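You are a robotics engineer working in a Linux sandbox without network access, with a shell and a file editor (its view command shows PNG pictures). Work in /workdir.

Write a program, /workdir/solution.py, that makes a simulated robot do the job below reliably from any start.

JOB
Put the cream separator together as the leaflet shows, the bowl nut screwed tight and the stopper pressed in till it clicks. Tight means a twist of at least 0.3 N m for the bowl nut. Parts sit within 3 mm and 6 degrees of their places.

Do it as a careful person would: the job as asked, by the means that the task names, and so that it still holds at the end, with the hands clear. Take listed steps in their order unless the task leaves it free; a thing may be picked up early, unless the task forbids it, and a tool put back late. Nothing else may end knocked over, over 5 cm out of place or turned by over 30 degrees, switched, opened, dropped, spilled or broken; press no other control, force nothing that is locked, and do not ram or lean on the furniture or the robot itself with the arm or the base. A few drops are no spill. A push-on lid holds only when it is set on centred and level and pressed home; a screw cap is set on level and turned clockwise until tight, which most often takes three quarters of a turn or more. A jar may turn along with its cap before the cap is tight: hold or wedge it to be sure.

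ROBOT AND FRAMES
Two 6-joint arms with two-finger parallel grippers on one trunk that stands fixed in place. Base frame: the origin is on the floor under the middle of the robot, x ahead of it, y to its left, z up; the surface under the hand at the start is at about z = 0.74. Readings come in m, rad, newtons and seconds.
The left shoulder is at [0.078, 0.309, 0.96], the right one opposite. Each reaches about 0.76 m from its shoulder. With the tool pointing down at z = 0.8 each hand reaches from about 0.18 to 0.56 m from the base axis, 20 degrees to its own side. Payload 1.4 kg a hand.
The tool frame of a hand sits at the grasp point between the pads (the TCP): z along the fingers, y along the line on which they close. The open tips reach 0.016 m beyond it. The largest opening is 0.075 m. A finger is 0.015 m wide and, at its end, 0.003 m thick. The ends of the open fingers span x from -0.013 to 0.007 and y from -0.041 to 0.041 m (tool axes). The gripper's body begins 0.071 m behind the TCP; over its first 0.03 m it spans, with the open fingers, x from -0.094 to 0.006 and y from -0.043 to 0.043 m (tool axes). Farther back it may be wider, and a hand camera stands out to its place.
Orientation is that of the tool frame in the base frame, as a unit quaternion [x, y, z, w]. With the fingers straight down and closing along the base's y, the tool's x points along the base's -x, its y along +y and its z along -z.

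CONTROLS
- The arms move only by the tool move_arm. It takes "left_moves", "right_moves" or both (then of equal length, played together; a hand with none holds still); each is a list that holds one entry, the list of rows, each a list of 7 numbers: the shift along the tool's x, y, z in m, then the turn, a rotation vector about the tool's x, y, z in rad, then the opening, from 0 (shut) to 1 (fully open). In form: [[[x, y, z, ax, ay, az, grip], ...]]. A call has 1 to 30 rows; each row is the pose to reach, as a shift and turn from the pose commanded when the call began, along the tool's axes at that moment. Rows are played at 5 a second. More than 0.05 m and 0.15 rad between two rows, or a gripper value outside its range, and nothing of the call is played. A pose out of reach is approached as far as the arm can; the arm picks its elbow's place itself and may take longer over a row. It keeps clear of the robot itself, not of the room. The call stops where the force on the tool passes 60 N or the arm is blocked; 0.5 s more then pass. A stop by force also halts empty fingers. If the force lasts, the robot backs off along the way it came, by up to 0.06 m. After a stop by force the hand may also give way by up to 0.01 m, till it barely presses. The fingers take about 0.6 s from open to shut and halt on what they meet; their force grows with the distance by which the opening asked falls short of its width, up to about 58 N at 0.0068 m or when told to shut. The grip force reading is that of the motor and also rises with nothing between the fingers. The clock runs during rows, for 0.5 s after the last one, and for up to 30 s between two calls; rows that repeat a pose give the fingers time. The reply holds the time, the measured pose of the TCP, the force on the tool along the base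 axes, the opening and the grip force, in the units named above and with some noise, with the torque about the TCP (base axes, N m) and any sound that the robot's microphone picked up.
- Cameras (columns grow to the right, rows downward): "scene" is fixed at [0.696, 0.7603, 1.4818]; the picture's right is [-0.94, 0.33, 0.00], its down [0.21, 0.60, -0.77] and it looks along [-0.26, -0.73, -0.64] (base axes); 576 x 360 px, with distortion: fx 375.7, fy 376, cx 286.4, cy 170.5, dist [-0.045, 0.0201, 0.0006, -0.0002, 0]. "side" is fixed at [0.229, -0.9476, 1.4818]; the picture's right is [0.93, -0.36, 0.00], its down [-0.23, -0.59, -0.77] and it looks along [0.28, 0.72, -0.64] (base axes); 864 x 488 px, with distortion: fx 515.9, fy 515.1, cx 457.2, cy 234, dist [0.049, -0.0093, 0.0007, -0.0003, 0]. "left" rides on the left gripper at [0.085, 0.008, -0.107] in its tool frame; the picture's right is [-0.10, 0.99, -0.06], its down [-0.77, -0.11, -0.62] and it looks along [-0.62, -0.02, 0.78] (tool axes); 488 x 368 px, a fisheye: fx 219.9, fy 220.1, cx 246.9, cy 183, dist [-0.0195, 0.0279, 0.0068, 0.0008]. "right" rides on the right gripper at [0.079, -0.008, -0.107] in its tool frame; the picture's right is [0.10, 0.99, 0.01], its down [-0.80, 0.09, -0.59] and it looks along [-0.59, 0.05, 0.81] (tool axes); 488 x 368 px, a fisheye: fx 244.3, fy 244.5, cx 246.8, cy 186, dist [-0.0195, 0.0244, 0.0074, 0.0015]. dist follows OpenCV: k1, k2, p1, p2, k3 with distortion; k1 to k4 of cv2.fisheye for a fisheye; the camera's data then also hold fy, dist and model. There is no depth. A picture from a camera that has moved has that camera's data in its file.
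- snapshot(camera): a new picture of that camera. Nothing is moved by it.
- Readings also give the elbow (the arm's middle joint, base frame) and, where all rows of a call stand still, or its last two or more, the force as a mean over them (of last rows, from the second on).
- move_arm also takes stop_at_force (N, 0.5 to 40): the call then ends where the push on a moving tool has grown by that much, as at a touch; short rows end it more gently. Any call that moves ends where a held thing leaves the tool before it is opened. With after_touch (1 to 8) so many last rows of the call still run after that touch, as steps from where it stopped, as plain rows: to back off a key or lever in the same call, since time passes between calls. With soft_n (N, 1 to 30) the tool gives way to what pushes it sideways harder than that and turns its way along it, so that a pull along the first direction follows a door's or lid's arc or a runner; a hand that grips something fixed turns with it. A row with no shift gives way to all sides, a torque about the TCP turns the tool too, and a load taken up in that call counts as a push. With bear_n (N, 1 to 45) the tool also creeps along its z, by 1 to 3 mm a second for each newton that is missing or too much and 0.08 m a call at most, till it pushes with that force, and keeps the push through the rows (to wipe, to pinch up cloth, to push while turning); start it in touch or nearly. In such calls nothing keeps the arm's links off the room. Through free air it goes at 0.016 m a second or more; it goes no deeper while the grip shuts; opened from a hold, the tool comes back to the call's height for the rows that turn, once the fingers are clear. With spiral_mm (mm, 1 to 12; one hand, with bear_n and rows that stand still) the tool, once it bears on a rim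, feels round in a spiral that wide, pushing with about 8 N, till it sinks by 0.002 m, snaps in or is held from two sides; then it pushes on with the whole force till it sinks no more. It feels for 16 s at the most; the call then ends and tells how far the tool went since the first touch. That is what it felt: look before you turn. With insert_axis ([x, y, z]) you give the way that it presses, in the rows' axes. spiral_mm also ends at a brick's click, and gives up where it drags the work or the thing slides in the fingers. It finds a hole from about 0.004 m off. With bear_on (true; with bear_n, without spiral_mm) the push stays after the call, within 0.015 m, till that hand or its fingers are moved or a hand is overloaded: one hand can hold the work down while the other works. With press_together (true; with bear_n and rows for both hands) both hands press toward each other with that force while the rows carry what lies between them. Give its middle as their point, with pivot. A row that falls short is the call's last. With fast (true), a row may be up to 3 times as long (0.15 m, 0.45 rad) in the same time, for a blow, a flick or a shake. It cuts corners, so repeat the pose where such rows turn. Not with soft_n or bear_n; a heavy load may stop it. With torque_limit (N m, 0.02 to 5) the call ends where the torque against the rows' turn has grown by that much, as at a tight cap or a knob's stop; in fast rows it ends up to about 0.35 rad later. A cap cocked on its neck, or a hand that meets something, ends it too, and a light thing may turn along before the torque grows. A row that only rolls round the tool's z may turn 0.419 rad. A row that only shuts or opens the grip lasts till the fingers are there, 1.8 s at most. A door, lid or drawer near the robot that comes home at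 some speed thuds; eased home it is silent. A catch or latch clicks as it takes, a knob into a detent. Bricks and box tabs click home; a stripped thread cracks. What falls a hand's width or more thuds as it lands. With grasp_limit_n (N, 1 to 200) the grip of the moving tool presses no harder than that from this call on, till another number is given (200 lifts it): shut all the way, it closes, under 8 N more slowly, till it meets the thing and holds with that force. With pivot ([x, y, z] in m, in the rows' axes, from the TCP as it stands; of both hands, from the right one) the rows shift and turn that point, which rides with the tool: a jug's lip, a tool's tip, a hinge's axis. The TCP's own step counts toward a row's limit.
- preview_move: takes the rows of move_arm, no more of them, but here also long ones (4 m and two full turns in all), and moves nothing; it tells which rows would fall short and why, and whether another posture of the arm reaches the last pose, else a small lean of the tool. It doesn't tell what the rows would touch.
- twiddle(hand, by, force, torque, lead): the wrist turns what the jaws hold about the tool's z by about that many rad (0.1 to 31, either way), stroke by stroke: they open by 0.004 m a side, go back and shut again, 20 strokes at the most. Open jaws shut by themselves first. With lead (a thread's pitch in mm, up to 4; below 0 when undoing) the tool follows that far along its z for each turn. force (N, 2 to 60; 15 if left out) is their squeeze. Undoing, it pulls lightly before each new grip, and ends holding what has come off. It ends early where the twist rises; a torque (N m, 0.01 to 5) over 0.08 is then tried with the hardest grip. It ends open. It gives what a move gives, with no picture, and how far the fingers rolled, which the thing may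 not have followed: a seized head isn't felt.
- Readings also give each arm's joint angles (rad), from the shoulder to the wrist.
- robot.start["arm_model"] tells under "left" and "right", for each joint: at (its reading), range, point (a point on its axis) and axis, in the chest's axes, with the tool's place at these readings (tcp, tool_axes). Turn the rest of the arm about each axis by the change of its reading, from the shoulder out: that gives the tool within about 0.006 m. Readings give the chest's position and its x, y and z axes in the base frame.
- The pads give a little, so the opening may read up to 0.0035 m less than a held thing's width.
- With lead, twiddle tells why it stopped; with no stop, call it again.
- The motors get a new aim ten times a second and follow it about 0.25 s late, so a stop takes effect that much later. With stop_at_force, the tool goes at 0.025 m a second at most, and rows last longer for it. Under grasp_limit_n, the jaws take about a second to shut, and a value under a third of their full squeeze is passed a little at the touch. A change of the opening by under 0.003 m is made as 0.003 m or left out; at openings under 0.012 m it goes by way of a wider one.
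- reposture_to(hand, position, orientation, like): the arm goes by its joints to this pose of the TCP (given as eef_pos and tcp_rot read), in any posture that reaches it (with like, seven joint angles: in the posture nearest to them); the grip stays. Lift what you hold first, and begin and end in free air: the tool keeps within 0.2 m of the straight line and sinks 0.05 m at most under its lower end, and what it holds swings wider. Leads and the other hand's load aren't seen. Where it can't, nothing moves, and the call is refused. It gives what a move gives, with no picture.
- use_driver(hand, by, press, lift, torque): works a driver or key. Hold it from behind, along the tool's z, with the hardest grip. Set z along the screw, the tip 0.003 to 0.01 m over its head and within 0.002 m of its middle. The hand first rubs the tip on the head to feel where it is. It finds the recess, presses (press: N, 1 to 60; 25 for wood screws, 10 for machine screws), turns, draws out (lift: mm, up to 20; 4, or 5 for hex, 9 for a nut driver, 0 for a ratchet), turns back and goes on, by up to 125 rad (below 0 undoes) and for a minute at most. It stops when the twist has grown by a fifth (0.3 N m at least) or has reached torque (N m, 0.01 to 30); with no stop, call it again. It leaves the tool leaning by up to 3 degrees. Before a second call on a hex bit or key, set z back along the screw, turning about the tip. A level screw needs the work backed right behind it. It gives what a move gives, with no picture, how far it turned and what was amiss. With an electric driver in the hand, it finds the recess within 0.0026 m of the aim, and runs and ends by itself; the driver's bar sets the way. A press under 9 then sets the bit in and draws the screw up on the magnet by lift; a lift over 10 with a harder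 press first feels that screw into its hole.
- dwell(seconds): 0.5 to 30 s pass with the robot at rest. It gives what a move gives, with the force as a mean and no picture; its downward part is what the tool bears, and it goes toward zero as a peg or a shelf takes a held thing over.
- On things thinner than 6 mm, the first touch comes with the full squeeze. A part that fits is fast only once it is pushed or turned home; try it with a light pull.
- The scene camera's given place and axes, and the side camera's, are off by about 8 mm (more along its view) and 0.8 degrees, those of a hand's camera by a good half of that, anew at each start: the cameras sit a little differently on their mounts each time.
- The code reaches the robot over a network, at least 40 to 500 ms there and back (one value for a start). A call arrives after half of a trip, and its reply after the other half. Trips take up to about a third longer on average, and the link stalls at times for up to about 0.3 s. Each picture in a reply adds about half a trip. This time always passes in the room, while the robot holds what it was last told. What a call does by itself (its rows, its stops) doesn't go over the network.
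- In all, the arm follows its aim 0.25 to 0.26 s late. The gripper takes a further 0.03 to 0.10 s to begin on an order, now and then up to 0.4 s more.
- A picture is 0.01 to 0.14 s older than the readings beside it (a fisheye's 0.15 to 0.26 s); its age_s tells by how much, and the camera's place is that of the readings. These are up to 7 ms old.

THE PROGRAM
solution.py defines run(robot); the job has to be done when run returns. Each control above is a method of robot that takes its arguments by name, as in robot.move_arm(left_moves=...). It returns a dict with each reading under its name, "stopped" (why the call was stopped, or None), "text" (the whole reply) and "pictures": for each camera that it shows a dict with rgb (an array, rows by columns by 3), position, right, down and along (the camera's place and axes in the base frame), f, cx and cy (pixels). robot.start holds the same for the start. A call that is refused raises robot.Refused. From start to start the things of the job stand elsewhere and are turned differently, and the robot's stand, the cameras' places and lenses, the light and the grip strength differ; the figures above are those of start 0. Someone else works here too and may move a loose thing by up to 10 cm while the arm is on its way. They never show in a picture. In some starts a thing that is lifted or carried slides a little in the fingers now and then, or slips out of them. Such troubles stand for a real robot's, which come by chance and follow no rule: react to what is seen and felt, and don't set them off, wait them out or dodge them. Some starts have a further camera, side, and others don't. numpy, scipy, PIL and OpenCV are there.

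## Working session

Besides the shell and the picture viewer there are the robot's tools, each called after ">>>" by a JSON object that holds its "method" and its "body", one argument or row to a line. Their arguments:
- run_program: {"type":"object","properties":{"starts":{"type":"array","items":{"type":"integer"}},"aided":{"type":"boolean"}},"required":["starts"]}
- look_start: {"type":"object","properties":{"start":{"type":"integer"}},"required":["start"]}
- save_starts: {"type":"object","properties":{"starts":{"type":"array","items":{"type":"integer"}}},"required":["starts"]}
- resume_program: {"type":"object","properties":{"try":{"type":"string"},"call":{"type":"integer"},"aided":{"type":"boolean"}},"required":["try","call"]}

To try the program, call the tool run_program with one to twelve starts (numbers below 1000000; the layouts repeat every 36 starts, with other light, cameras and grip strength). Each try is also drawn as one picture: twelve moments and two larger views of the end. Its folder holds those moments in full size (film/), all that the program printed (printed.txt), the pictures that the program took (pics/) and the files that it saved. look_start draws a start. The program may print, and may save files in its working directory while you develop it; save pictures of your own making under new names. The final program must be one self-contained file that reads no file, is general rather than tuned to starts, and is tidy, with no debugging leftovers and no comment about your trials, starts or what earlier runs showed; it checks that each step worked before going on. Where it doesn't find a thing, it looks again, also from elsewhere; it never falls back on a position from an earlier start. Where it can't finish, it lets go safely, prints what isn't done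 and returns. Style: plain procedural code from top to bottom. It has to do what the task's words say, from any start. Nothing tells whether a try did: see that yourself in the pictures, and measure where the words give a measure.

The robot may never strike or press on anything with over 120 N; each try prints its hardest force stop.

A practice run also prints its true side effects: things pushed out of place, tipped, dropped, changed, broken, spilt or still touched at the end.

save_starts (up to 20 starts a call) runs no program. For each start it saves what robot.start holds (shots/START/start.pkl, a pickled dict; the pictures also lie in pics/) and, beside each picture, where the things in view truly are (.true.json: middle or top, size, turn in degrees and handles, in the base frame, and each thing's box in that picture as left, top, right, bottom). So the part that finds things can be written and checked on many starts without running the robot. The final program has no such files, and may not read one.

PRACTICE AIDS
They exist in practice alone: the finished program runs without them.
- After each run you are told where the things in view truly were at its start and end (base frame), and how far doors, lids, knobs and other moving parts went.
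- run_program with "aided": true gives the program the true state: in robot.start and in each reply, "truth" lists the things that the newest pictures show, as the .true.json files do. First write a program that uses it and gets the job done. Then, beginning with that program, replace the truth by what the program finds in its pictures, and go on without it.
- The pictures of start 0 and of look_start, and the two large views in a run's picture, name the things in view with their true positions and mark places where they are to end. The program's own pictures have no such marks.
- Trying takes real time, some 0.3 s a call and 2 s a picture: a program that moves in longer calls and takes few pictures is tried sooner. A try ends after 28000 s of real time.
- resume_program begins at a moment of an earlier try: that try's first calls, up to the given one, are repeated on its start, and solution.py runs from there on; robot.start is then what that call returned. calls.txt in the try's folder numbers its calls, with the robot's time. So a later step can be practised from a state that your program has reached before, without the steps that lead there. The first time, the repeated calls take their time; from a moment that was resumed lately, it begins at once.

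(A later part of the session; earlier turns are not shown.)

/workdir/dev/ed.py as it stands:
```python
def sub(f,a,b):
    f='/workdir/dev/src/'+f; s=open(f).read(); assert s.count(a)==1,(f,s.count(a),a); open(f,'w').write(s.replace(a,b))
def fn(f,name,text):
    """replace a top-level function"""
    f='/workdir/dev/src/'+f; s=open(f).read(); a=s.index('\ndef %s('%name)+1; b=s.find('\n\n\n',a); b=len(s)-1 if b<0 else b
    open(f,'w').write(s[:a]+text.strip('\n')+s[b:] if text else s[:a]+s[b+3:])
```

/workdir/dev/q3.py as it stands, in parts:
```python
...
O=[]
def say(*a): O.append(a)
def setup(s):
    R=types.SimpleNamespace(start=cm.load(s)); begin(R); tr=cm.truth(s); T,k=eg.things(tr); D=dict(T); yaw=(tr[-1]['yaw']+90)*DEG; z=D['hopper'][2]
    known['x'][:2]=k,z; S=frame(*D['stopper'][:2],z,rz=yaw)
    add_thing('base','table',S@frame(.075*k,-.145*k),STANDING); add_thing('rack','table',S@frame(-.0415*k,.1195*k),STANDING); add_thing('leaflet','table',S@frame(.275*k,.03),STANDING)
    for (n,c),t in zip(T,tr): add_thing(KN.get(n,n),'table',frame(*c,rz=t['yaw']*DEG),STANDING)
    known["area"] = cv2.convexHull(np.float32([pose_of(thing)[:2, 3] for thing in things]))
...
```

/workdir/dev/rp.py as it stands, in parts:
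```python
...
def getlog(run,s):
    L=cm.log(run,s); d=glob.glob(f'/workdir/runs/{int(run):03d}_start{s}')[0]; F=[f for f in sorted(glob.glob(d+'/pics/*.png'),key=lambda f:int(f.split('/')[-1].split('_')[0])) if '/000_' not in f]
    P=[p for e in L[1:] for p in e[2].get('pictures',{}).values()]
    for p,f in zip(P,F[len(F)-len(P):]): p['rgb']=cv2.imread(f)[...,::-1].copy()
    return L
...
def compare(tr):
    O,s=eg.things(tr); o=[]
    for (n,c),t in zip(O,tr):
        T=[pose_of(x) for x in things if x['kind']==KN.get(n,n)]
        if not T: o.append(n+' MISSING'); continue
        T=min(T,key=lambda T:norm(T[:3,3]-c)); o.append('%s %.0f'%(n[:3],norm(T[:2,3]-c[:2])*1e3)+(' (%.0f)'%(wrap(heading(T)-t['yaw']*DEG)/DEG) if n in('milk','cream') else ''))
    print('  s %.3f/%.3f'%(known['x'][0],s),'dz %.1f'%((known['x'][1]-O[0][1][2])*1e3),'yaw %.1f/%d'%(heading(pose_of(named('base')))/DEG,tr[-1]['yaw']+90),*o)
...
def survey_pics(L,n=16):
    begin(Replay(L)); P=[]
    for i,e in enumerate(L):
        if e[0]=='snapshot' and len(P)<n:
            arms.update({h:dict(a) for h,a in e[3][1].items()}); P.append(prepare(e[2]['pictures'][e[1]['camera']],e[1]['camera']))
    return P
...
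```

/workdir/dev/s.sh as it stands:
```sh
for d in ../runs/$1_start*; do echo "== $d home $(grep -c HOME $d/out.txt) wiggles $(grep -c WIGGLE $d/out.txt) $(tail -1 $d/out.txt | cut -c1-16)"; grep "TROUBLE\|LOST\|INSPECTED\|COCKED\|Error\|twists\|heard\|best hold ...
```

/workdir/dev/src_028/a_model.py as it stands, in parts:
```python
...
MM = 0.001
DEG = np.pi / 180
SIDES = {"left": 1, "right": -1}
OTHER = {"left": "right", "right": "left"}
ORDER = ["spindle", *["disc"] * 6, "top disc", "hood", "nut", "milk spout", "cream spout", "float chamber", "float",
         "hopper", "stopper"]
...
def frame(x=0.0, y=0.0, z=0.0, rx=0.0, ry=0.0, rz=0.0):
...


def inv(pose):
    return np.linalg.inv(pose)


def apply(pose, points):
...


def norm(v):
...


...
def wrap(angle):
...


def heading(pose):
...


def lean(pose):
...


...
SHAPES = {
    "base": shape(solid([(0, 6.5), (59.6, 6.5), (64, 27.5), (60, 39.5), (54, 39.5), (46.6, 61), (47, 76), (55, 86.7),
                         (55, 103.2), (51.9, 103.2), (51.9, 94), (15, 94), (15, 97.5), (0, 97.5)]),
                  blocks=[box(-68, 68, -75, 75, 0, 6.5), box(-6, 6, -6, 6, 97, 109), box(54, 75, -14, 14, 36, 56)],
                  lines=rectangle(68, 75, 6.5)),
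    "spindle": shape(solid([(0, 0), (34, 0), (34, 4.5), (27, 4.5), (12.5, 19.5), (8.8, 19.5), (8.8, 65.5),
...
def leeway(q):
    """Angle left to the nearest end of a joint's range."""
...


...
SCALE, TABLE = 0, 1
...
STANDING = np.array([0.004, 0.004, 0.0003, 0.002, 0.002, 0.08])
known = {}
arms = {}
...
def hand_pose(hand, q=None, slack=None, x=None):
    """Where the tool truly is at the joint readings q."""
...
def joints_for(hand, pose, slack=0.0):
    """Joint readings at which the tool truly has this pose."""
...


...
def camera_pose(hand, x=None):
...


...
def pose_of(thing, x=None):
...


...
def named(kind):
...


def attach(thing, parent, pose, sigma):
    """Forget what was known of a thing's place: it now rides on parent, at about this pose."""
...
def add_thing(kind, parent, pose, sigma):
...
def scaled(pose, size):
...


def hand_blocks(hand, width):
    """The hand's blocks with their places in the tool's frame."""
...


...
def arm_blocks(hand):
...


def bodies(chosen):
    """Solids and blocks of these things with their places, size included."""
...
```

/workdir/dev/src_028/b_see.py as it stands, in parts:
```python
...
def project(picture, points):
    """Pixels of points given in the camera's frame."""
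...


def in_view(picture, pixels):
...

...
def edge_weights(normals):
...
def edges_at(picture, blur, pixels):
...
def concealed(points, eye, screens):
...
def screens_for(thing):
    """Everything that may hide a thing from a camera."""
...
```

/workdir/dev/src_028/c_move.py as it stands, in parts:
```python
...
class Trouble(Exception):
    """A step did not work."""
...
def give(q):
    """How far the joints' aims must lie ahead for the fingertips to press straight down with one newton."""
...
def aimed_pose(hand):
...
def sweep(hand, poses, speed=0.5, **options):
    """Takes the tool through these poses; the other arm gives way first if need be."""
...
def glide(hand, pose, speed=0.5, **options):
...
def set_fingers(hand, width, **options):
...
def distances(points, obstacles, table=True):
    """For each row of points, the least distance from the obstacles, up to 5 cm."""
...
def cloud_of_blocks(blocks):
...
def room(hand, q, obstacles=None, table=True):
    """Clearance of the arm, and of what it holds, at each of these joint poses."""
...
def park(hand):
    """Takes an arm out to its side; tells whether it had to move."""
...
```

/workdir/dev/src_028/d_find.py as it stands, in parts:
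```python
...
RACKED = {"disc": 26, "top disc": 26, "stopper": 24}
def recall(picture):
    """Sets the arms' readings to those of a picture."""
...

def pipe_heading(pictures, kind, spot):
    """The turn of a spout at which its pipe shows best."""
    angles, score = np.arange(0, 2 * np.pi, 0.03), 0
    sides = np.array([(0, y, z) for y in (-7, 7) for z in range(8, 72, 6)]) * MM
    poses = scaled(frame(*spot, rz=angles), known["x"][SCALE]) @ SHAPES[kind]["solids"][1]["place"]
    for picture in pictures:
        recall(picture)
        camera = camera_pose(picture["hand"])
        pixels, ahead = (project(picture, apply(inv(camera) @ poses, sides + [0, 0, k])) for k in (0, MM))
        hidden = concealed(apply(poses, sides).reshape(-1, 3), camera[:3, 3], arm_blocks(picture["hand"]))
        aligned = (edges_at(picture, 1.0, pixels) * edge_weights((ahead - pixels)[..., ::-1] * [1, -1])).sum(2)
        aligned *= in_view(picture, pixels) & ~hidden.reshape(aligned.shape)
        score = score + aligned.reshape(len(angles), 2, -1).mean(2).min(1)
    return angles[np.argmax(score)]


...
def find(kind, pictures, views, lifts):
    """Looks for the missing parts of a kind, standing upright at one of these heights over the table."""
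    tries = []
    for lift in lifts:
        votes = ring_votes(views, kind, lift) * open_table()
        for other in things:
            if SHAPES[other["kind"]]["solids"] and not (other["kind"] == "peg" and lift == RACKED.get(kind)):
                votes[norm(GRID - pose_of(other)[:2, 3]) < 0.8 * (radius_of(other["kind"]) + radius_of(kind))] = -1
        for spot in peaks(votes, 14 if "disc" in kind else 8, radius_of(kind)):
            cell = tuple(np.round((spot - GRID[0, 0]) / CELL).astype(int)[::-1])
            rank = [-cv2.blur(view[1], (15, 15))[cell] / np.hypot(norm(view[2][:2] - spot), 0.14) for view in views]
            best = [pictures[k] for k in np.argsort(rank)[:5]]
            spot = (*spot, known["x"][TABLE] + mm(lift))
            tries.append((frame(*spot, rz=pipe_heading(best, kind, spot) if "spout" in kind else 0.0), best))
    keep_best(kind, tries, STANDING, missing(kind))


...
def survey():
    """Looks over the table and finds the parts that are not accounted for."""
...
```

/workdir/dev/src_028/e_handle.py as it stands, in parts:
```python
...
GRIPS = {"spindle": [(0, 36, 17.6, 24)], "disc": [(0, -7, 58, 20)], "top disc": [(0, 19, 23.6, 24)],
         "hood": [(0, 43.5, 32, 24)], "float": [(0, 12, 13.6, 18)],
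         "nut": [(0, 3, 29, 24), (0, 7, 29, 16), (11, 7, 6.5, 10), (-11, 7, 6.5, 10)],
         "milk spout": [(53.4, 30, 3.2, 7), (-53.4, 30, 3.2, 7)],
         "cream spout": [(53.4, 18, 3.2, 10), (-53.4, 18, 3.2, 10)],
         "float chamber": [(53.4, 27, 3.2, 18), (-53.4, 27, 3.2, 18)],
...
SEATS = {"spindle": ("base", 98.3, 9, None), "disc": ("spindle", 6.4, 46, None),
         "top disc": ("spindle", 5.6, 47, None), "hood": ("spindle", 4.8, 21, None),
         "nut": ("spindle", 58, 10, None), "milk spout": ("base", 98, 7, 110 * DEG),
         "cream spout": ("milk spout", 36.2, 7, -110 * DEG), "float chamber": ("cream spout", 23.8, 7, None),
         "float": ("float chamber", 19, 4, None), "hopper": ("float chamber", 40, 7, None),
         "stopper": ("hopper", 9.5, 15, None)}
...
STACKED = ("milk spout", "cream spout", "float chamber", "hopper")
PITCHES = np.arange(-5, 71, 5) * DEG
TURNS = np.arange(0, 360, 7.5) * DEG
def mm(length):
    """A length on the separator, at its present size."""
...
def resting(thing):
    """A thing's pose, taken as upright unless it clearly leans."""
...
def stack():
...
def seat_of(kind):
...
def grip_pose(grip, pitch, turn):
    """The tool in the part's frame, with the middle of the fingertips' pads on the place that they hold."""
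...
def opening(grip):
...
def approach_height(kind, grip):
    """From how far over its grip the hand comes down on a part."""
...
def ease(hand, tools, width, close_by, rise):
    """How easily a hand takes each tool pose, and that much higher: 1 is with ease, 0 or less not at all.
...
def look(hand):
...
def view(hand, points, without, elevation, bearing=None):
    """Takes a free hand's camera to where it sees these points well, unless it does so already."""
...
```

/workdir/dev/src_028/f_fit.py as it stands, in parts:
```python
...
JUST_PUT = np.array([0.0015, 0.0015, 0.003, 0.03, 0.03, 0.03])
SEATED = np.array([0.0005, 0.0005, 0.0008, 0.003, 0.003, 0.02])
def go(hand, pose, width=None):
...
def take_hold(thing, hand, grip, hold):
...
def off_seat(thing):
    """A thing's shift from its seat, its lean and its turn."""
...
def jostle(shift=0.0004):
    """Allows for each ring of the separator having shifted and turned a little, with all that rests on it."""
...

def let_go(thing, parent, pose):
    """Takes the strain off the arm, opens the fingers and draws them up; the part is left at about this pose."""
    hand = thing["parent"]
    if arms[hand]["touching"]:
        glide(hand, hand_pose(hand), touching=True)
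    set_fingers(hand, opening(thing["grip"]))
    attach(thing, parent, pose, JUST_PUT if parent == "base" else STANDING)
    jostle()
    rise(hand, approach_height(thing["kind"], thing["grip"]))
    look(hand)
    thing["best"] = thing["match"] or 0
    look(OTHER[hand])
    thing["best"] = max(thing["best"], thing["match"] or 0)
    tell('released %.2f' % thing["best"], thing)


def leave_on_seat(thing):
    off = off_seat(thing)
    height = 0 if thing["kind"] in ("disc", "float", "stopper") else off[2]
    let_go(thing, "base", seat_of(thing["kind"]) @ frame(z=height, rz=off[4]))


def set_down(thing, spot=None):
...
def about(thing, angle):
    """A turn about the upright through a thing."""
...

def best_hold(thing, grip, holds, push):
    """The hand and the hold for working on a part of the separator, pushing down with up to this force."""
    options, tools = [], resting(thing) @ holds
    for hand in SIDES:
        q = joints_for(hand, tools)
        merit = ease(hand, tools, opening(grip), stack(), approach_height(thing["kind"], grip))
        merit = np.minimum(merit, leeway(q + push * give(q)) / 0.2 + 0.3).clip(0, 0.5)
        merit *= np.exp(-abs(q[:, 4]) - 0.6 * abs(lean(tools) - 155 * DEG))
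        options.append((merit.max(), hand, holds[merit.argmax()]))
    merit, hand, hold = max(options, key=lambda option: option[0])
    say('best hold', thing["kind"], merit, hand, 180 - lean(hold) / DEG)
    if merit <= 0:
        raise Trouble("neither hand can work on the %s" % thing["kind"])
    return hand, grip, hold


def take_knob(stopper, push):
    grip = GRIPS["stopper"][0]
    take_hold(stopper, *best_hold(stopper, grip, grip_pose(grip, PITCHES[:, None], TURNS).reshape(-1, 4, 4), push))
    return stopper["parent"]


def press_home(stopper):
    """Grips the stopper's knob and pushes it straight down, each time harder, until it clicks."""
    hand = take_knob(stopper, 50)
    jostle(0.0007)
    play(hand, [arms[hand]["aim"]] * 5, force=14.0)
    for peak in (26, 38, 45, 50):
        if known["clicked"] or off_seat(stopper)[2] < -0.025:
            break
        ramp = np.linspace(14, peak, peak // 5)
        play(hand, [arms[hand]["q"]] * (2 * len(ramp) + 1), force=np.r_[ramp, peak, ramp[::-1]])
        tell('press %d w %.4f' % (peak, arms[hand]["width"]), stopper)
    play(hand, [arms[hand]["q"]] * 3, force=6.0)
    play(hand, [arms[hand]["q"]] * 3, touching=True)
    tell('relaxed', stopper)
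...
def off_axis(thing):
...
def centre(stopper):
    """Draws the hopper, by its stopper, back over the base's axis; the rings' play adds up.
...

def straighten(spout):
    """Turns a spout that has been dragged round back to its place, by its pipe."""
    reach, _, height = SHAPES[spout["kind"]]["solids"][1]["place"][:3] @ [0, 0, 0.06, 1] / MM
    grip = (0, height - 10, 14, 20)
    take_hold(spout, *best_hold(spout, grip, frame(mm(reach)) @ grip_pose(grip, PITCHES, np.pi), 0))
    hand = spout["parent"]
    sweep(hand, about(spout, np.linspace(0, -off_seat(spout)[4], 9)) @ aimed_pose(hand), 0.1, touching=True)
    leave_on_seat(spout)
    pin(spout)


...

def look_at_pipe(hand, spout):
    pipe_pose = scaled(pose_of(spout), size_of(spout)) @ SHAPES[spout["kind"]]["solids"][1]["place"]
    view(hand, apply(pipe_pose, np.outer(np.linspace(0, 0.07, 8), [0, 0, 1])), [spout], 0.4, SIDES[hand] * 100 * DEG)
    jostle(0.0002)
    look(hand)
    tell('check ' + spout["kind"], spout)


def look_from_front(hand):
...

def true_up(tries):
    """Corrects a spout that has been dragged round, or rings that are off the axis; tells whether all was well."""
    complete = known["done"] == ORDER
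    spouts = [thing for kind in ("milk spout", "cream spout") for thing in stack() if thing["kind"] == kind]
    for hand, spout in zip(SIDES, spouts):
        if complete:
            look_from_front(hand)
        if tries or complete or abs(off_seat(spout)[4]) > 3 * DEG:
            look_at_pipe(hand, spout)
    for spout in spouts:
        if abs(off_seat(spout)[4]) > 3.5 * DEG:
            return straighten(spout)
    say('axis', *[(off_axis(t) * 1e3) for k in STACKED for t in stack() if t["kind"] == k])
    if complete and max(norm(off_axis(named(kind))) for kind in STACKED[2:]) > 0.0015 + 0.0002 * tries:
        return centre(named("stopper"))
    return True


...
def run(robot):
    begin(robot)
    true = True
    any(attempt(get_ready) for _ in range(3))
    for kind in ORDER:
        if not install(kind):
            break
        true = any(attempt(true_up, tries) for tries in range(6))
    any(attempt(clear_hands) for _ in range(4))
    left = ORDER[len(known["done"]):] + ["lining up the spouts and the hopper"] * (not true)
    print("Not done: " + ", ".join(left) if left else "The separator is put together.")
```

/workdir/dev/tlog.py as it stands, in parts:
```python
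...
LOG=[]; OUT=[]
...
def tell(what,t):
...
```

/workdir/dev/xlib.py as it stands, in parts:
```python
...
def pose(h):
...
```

```bash
cd /workdir/dev; cat > e1.py <<'E'
from ed import *
fn('d_find.py','pipe_heading','''
def pipe_heading(pictures, kind, spot, screens=()):
    """The turn of a spout at which both sides of its pipe show best, and how well they do."""
    angles, score = np.arange(0, 2 * np.pi, 0.012), 0
    sides = np.array([(0, y, z) for y in (-7, 7) for z in range(8, 72, 4)]) * MM
    pipes = scaled(frame(*spot, rz=angles), known["x"][SCALE]) @ SHAPES[kind]["solids"][1]["place"]
    for picture in pictures:
        recall(picture)
        camera = camera_pose(picture["hand"])
        eye = (inv(pipes) @ camera)[:, :3, 3]
        poses = pipes @ frame(rz=np.arctan2(eye[:, 1], eye[:, 0]))
        pixels, ahead = (project(picture, apply(inv(camera) @ poses, sides + [0, 0, k])) for k in (0, MM))
        hidden = concealed(apply(poses, sides).reshape(-1, 3), camera[:3, 3], [*arm_blocks(picture["hand"]), *screens])
        aligned = (edges_at(picture, 1.0, pixels) * edge_weights((ahead - pixels)[..., ::-1] * [1, -1])).sum(2)
        aligned *= in_view(picture, pixels) & ~hidden.reshape(aligned.shape)
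        score = score + aligned.reshape(len(angles), 2, -1).mean(2).min(1)
    return angles[score.argmax()], score.max()
''')
sub('d_find.py','''            tries.append((frame(*spot, rz=pipe_heading(best, kind, spot) if "spout" in kind else 0.0), best))''','''            tries.append((frame(*spot, rz=pipe_heading(best, kind, spot)[0] if "spout" in kind else 0.0), best))''')
fn('f_fit.py','rise','''
def rise(hand, height, speed=0.25, width=None):
    """Takes the tool straight up, as far as the arm reaches."""
    poses = frame(z=np.linspace(0, height, 25)) @ hand_pose(hand)
    reached = np.r_[leeway(joints_for(hand, poses[1:])) > -0.01, False].argmin()
    if reached:
        glide(hand, poses[reached], speed, width=width)
''')
fn('f_fit.py','let_go','''
def let_go(thing, parent, pose):
    """Takes the strain off the arm, opens the fingers and draws them up; the part is left at about this pose.

    A spout's wall could jam between the fingers, so they open further as its cone leaves them room.
    """
    hand = thing["parent"]
    if arms[hand]["touching"]:
        glide(hand, hand_pose(hand), touching=True)
    set_fingers(hand, opening(thing["grip"]))
    attach(thing, parent, pose, JUST_PUT if parent == "base" else STANDING)
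    jostle()
    clear = hand_pose(hand)[2, 3] + approach_height(thing["kind"], thing["grip"])
    for wider in (0.004, 0.014) if "spout" in thing["kind"] else ():
        rise(hand, 0.008, width=opening(thing["grip"]) + wider)
    rise(hand, clear - hand_pose(hand)[2, 3])
    look(hand)
    thing["best"] = thing["match"] or 0
    look(OTHER[hand])
    thing["best"] = max(thing["best"], thing["match"] or 0)
    tell('released %.2f' % thing["best"], thing)
''')
fn('f_fit.py','best_hold','')
fn('f_fit.py','take_knob','''
def take_knob(stopper, push):
    """Grips the stopper's knob in a posture in which the arm can push down with up to this force."""
    options, grip = [], GRIPS["stopper"][0]
    holds = grip_pose(grip, PITCHES[:, None], TURNS).reshape(-1, 4, 4)
    tools = resting(stopper) @ holds
    for hand in SIDES:
        q = joints_for(hand, tools)
        merit = ease(hand, tools, opening(grip), stack(), approach_height("stopper", grip))
        merit = np.minimum(merit, leeway(q + push * give(q)) / 0.2 + 0.3).clip(0, 0.5)
        merit *= np.exp(-abs(q[:, 4]) - 0.6 * abs(lean(tools) - 155 * DEG))
        options.append((merit.max(), hand, holds[merit.argmax()]))
    merit, hand, hold = max(options, key=lambda option: option[0])
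    say('best hold', merit, hand, 180 - lean(hold) / DEG)
    if merit <= 0:
        raise Trouble("neither hand can work on the stopper")
    take_hold(stopper, hand, grip, hold)
    return hand
''')
fn('f_fit.py','straighten','''
def beside_pipe(spout, turn):
    """A hand, and a place for its shut fingers in a spout's frame, from which it can push the pipe by this turn."""
    reach, _, height = SHAPES[spout["kind"]]["solids"][1]["place"][:3] @ [0, 0, 0.058, 1] / MM
    tips = grip_pose((0, height - 10), PITCHES[:, None], TURNS).reshape(-1, 4, 4)
    options, places = [], frame(mm(reach), -0.028 * np.sign(turn)) @ tips
    first = resting(spout) @ places
    last = about(spout, turn + 0.16 * np.sign(turn)) @ first
    for hand in SIDES:
        merit = np.minimum(ease(hand, first, 0, [], 0.03), ease(hand, last, 0, [spout], 0.03)).clip(0, 0.5)
        merit *= np.exp(-0.5 * abs(joints_for(hand, last)[:, 4]) - 0.6 * abs(lean(last) - 165 * DEG))
        options.append((merit.max(), hand, places[merit.argmax()]))
    merit, hand, place = max(options, key=lambda option: option[0])
    say('BESIDE', spout["kind"], round(turn / DEG), merit, hand, 180 - lean(place) / DEG)
    if merit <= 0:
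        raise Trouble("neither hand reaches the %s's pipe" % spout["kind"])
    return hand, place


def straighten(spouts):
    """Pushes the lowest of these spouts round towards its place; those above it turn along."""
    spout = spouts[0]
    turn = np.clip(-off_seat(spout)[4], -0.6, 0.6)
    hand, place = beside_pipe(spout, turn)
    go(hand, frame(z=0.03) @ resting(spout) @ place, 0)
    look(hand)
    glide(hand, resting(spout) @ place, 0.25)
    look(hand)
    angles = np.sign(turn) * np.linspace(0, 0.3, 61)
    fingers = apply(about(spout, angles) @ hand_pose(hand), cloud_of_blocks(hand_blocks(hand, 0)[4:]))
    run_up = angles[np.r_[distances(fingers, bodies([spout]))[:-1] < 0.0005, True].argmax()]
    say(' run up', run_up / DEG)
    sweep(hand, about(spout, np.linspace(0, run_up + turn, 25)) @ aimed_pose(hand), 0.1)
    sweep(hand, about(spout, np.linspace(0, -run_up, 9)) @ aimed_pose(hand), 0.25)
    for turned in spouts:
        attach(turned, "base", pose_of(turned) @ frame(rz=turn), SEATED)
    jostle(0.0007)
    rise(hand, 0.03)
''')
fn('f_fit.py','look_at_pipe','''
def look_at_pipe(first_hand, spout):
    """Finds a spout's pipe, however far it has been turned."""
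    for hand in (first_hand, OTHER[first_hand]):
        along = apply(bodies([spout])[1][1], np.outer(np.linspace(0, 0.07, 8), [0, 0, 1]))
        if hand == first_hand:
            view(hand, along, [spout], 0.4, SIDES[hand] * 100 * DEG)
        else:
            view(hand, along * [0, 0, 1] + pose_of(spout)[:3, 3] * [1, 1, 0], stack(), 0.4, SIDES[hand] * 100 * DEG)
        jostle(0.0002)
        picture, foot = look(hand), pose_of(spout)[:3, 3]
        angle, clearness = pipe_heading([picture], spout["kind"], foot, screens_for(spout) + bodies([spout])[:1])
        say('  pipe', wrap(angle - heading(pose_of(spout))) / DEG, clearness)
        if clearness > 0.42:
            if abs(wrap(angle - heading(pose_of(spout)))) > 2 * DEG:
                attach(spout, "base", frame(*foot, rz=angle), SEATED)
            tell('check ' + spout["kind"], spout)
            return
    raise Trouble("the %s's pipe is not to be seen" % spout["kind"])
''')
fn('f_fit.py','true_up','''
def true_up(tries):
    """Corrects a spout that has been dragged round, or rings that are off the axis; tells whether all was well."""
    complete = known["done"] == ORDER
    spouts = [thing for kind in STACKED[:2] for thing in stack() if thing["kind"] == kind]
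    for hand, spout in zip(SIDES, spouts):
        if complete:
            look_from_front(hand)
        look_at_pipe(hand, spout)
    for level, spout in enumerate(spouts):
        if abs(off_seat(spout)[4]) > 3.5 * DEG:
            return straighten(spouts[level:])
    say('axis', *[(off_axis(t) * 1e3) for k in STACKED for t in stack() if t["kind"] == k])
    if complete and max(norm(off_axis(named(kind))) for kind in STACKED[2:]) > 0.0015 + 0.0002 * min(tries, 5):
        return centre(named("stopper"))
    return True
''')
E
python e1.py; grep -n "best_hold" src/*.py; cat x15.py; cat q3.py; cat build.sh final.sh
```

```text
_check=check_hold; PLAN=[]
def check_hold(thing):
    if not PLAN:
        rng=np.random.default_rng(int(1e3*sum(LOG[0][2]['truth'][0]['centre'])+1e3*LOG[0][2]['truth'][-1]['centre'][0])); K=list(dict.fromkeys(ORDER))
        PLAN.extend([None,'disc']+[K[i] for i in rng.permutation(len(K))[:4]]); say('PLAN',PLAN)
    if thing['kind'] in PLAN:
        PLAN.remove(thing['kind']); h=thing['parent']; say('INJECT LOST',thing['kind'])
        set_fingers(h,arms[h]['width']+.007); set_fingers(h,0)
    return _check(thing)
exec(open('rp.py').read())
O=[]
def say(*a): O.append(a)
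def setup(s):
    R=types.SimpleNamespace(start=cm.load(s)); begin(R); tr=cm.truth(s); T,k=eg.things(tr); D=dict(T); yaw=(tr[-1]['yaw']+90)*DEG; z=D['hopper'][2]
    known['x'][:2]=k,z; S=frame(*D['stopper'][:2],z,rz=yaw)
    add_thing('base','table',S@frame(.075*k,-.145*k),STANDING); add_thing('rack','table',S@frame(-.0415*k,.1195*k),STANDING); add_thing('leaflet','table',S@frame(.275*k,.03),STANDING)
    for (n,c),t in zip(T,tr): add_thing(KN.get(n,n),'table',frame(*c,rz=t['yaw']*DEG),STANDING)
    known["area"] = cv2.convexHull(np.float32([pose_of(thing)[:2, 3] for thing in things]))
if __name__=='__main__':
  for s in map(int,sys.argv[1:]):
    setup(s); o=[]; t0=time.time()
    for kind in ORDER:
        T=[t for t in things if t['kind']==kind and t['parent']=='table']
        if not T: o.append(kind+'?'); add_thing(kind,'base',seat_of(kind),STANDING); known['done'].append(kind); continue
        t=max(T,key=lambda t:pose_of(t)[0,3])
        try: choose(t)
        except Trouble: pass
        b=O[-1]
        if b[2]<.1 or kind=='stopper': o.append('%s %s%d:%.0f%s%s'%(kind[:7],b[3][0].upper(),b[5],b[2]*1000,'(%d)'%b[6] if 'spout' in kind and b[6] else '',' relay' if b[7] is not False else ''))
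        if kind in RACKED: add_thing("peg", "table", frame(*pose_of(t)[:2, 3], known["x"][TABLE]), STANDING)
        attach(t,'base',seat_of(kind),STANDING); known['done'].append(kind)
    def take_hold(*a): raise Trouble
    for f,a in ((take_knob,(named('stopper'),50)),(straighten,(named('milk spout'),)),(straighten,(named('cream spout'),))):
        try: f(*a)
        except Trouble: b=O[-1]; o.append('| %s%.0f:%.0f'%(b[3][0].upper(),b[4],b[2]*1000))
    print(s,'%.0fs'%(time.time()-t0),*o,flush=True)
#!/bin/bash
# build.sh [tail files]
cd /workdir/dev; cat src/[a-z]_*.py "$@" > /workdir/solution.py; python -m py_compile /workdir/solution.py && wc -l /workdir/solution.py
#!/bin/bash
cd /workdir/dev; cat src/[a-z]_*.py | grep -Ev '^\s*(say|tell)\(' > ${1:-/workdir/solution.py}; python -m py_compile ${1:-/workdir/solution.py} && wc -l ${1:-/workdir/solution.py}; awk 'length>120 {print FNR": "$0}' ${1:-/workdir/solution.py}; grep -n "say(\|tell(\|true_of\|LOG\|open(" ${1:-/workdir/solution.py}
```

```bash
cd /workdir/dev; cat > e2.py <<'E'
from ed import *
fn('f_fit.py','look_at_pipe','''
def look_from_side(hand, kind):
    """A picture of the place where this spout's pipe belongs."""
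    place = scaled(seat_of(kind), known["x"][SCALE]) @ SHAPES[kind]["solids"][1]["place"]
    along = apply(place, np.outer(np.linspace(0, 0.07, 8), [0, 0, 1]))
    view(hand, along, [named(kind)], 0.4, SIDES[hand] * 100 * DEG)
    jostle(0.0002)
    return look(hand)
''')
fn('f_fit.py','true_up','''
def find_pipe(pictures, spout):
    """Finds the pipe of a spout on the separator, however far it has been turned."""
    pose = pose_of(spout)
    angle, score = pipe_heading(pictures, spout["kind"], pose[:3, 3], screens_for(spout) + bodies([spout])[:1])
    say('  pipe', wrap(angle - heading(pose)) / DEG, score)
    if score < 0.42:
        raise Trouble("the %s's pipe is not to be seen" % spout["kind"])
    if abs(wrap(angle - heading(pose))) > 2 * DEG:
        attach(spout, "base", frame(*pose[:3, 3], rz=angle), SEATED)
    tell('check ' + spout["kind"], spout)


def true_up(tries):
    """Corrects a spout that has been dragged round, or rings that are off the axis; tells whether all was well."""
    complete, pictures = known["done"] == ORDER, []
    spouts = [named(kind) for kind in known["done"] if "spout" in kind]
    for hand, kind in zip(SIDES, STACKED) if spouts else ():
        if complete:
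            look_from_front(hand)
        pictures.append(look_from_side(hand, kind))
    for spout in spouts:
        find_pipe(pictures, spout)
    for level, spout in enumerate(spouts):
        if abs(off_seat(spout)[4]) > 3.5 * DEG:
            return straighten(spouts[level:])
    say('axis', *[(off_axis(t) * 1e3) for k in STACKED for t in stack() if t["kind"] == k])
    if complete and max(norm(off_axis(named(kind))) for kind in STACKED[2:]) > 0.0015 + 0.0002 * min(tries, 5):
        return centre(named("stopper"))
    return True
''')
sub('f_fit.py','for tries in range(6))','for tries in range(10))')
E
python e2.py
cat > q8.py <<'E'
exec(open('q3.py').read().split("if __name__")[0])
for s in map(int,sys.argv[1:]):
    setup(s); o=[]; t0=time.time()
    for kind in ORDER:
        T=[t for t in things if t['kind']==kind and t['parent']=='table']
        if not T: add_thing(kind,'base',seat_of(kind),STANDING); known['done'].append(kind)
        else:
            t=T[0]
            if kind in RACKED: add_thing("peg", "table", frame(*pose_of(t)[:2, 3], known["x"][TABLE]), STANDING)
            attach(t,'base',seat_of(kind),STANDING); known['done'].append(kind)
        if kind in('cream spout','stopper'):
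            for k in STACKED[:2]:
                t=named(k); o.append('|')
                for a in (-90,-40,-8,8,40,90):
                    attach(t,'base',seat_of(k)@frame(rz=a*DEG),STANDING)
                    try: beside_pipe(t,np.clip(-a*DEG,-.6,.6))
                    except Trouble: pass
                    b=O[-1]; o.append('%s%.0f:%.0f'%(b[4][0].upper(),b[5],b[3]*100))
                attach(t,'base',seat_of(k),STANDING)
    print(s,(pose_of(named('base'))[:2,3]*1e3).round(),*o,flush=True)
E
python q8.py 0 1 2 3 4 5 6 7
```

```text
0 [566. -46.] | R70:0 L40:6 L30:39 L20:47 L20:47 R15:47 | L25:44 R15:48 R15:49 R25:42 R35:12 R50:1 | L5:0 L70:1 L55:25 L60:30 L60:30 L55:31 | R55:32 R60:29 R60:29 R55:24 R65:1 L5:0
1 [472. -87.] | R30:40 L35:40 L15:50 L15:50 L15:50 R15:50 | R15:50 R15:50 R15:50 R15:50 R15:50 R30:35 | L60:0 L65:24 L60:27 L60:31 L55:33 L60:29 | L70:27 R50:22 R50:21 R55:24 R60:21 R30:0
2 [476. -72.] | L45:2 L35:27 L15:50 L15:50 L15:49 R15:47 | R15:50 R15:48 R15:48 R15:49 R20:37 R35:27 | L60:0 L65:17 L55:27 L60:31 L55:32 L55:28 | L70:26 R50:25 R50:24 R55:24 R60:10 R40:0
3 [425.  -9.] | L30:19 L15:44 L15:50 L15:48 L15:48 L15:50 | R15:50 R15:50 R15:50 R15:50 R15:49 R30:26 | L45:0 L60:16 L55:25 L55:21 L50:21 L50:22 | R55:22 R50:26 L70:16 R55:24 R55:24 R35:0
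4 [498.  27.] | L40:13 L25:39 L15:50 L15:50 L15:50 R15:50 | L15:50 R15:50 R15:50 R15:50 R35:35 L45:8 | L55:0 L60:15 L55:24 L50:24 L55:29 L55:27 | R55:29 R55:32 R60:31 R60:27 R65:20 R55:0
5 [444. -52.] | R30:21 L25:45 L15:50 R15:50 L15:50 R15:49 | R15:50 R15:50 R15:50 R15:50 R15:50 R30:34 | L55:0 L60:21 L55:26 L50:25 L50:27 L55:28 | L65:26 R50:24 L70:16 R55:24 R55:16 R25:0
6 [522. -21.] | L50:1 L30:26 L20:47 L15:50 L15:50 R15:50 | L15:50 R15:50 R15:50 R15:50 R30:28 R45:7 | L60:0 L70:10 L55:25 L60:30 L60:30 L55:31 | R60:30 R60:31 R60:31 R55:25 R60:14 R45:0
7 [456. -83.] | R30:36 L30:42 L15:50 L15:50 L15:50 R15:50 | R15:50 R15:50 R15:50 R15:50 R15:50 R25:39 | L60:0 L60:26 L60:27 L55:31 L55:33 L60:28 | L70:28 R50:19 R55:20 R55:24 R60:18 R25:0
```

```bash
cd /workdir/dev; python - <<'E'
from ed import *
sub('f_fit.py','''    if merit <= 0:
        raise Trouble("neither hand reaches''','''    if merit < 0.008:
        raise Trouble("neither hand reaches''')
E
cat > x16.py <<'E'
_true_up=true_up
def true_up(tries):
    if not tries and known['done'][-1] in ('cream spout','stopper'):
        rng=np.random.default_rng(int(1e3*sum(LOG[0][2]['truth'][0]['centre']))+len(known['done']))
        level=rng.integers(2); kind=STACKED[level]; big=known['done'][-1]=='cream spout'
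        d=rng.choice([-1,1])*(rng.uniform(25,68) if big else rng.uniform(6,20))*DEG
        spouts=[named(k) for k in STACKED[level:2]]; old=SEATS[kind]; was=[pose_of(t) for t in spouts]
        SEATS[kind]=(*old[:3],old[3]+d); say('INJECT BESIDE',kind,d/DEG)
        try:
            for _ in range(1+(abs(d)>.7)): straighten(spouts)
        finally: SEATS[kind]=old
        for h in SIDES: park(h)
        for t,p in zip(spouts,was): attach(t,'base',p,SEATED)
    return _true_up(tries)
E
sed -i 's/best hold\.\*spout/BESIDE/' s.sh
cat > y3.py <<'E'
exec(open('rp.py').read())
def say(*a): pass
for s in sys.argv[2:]:
    L=getlog(sys.argv[1],s); P=survey_pics(L,20); t0=time.process_time()
    def look_round(): return P
    survey(); print(s,'cpu %.0f'%(time.process_time()-t0),end=''); compare(L[0][2]['truth'])
E
python y3.py 28 130 133 134 135 & python y3.py 28 144 162 163 164; wait; bash build.sh tlog.py x16.py x13.py
```

```text
144 cpu 74  s 1.037/1.040 dz 3.6 yaw -3.6/-3 spi 5 dis 4 dis 4 dis 4 dis 2 dis 5 dis 4 bra 4 hoo 4 mil 6 (-0) cre 6 (-1) cha 5 flo 4 hop 8 nut 5 sto 4
162 cpu 73  s 1.085/1.080 dz 0.5 yaw -6.1/-6 spi 10 dis 11 dis 11 dis 11 dis 10 dis 11 dis 10 bra 10 hoo 10 mil 9 (0) cre 12 (0) cha 11 flo 11 hop 10 nut 9 sto 10
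163 cpu 73  s 0.974/0.975 dz 2.6 yaw -3.5/-4 spi 3 dis 4 dis 4 dis 4 dis 4 dis 4 dis 4 bra 5 hoo 4 mil 6 (0) cre 3 (-1) cha 5 flo 4 hop 4 nut 5 sto 5
164 cpu 75  s 1.023/1.025 dz 11.0 yaw 0.3/0 spi 2 dis 3 dis 3 dis 2 dis 2 dis 3 dis 2 bra 1 hoo 2 mil 2 (0) cre 1 (-0) cha 1 flo 2 hop 1 nut 2 sto 1
130 cpu 72  s 1.011/1.010 dz 2.0 yaw -3.1/-3 spi 3 dis 4 dis 4 dis 4 dis 3 dis 4 dis 4 bra 3 hoo 1 mil 3 (0) cre 1 (-0) cha 2 flo 3 hop 1 nut 3 sto 3
133 cpu 83  s 1.018/1.020 dz 8.9 yaw -1.2/-1 spi 5 dis 5 dis 5 dis 5 dis 5 dis 4 dis 4 bra 4 hoo 6 mil 4 (-1) cre 6 (0) cha 4 flo 4 hop 6 nut 5 sto 4
134 cpu 77  s 0.957/0.955 dz 11.8 yaw -5.0/-5 spi 9 dis 8 dis 8 dis 9 dis 8 dis 8 dis 8 bra 8 hoo 8 mil 7 (1) cre 9 (1) cha 9 flo 8 hop 7 nut 7 sto 8
135 cpu 76  s 1.070/1.070 dz 3.7 yaw -2.6/-3 spi 2 dis 4 dis 5 dis 4 dis 3 dis 5 dis 5 bra 4 hoo 2 mil 7 (1) cre 2 (1) cha 4 flo 3 hop 3 nut 1 sto 3
2201 /workdir/solution.py
```

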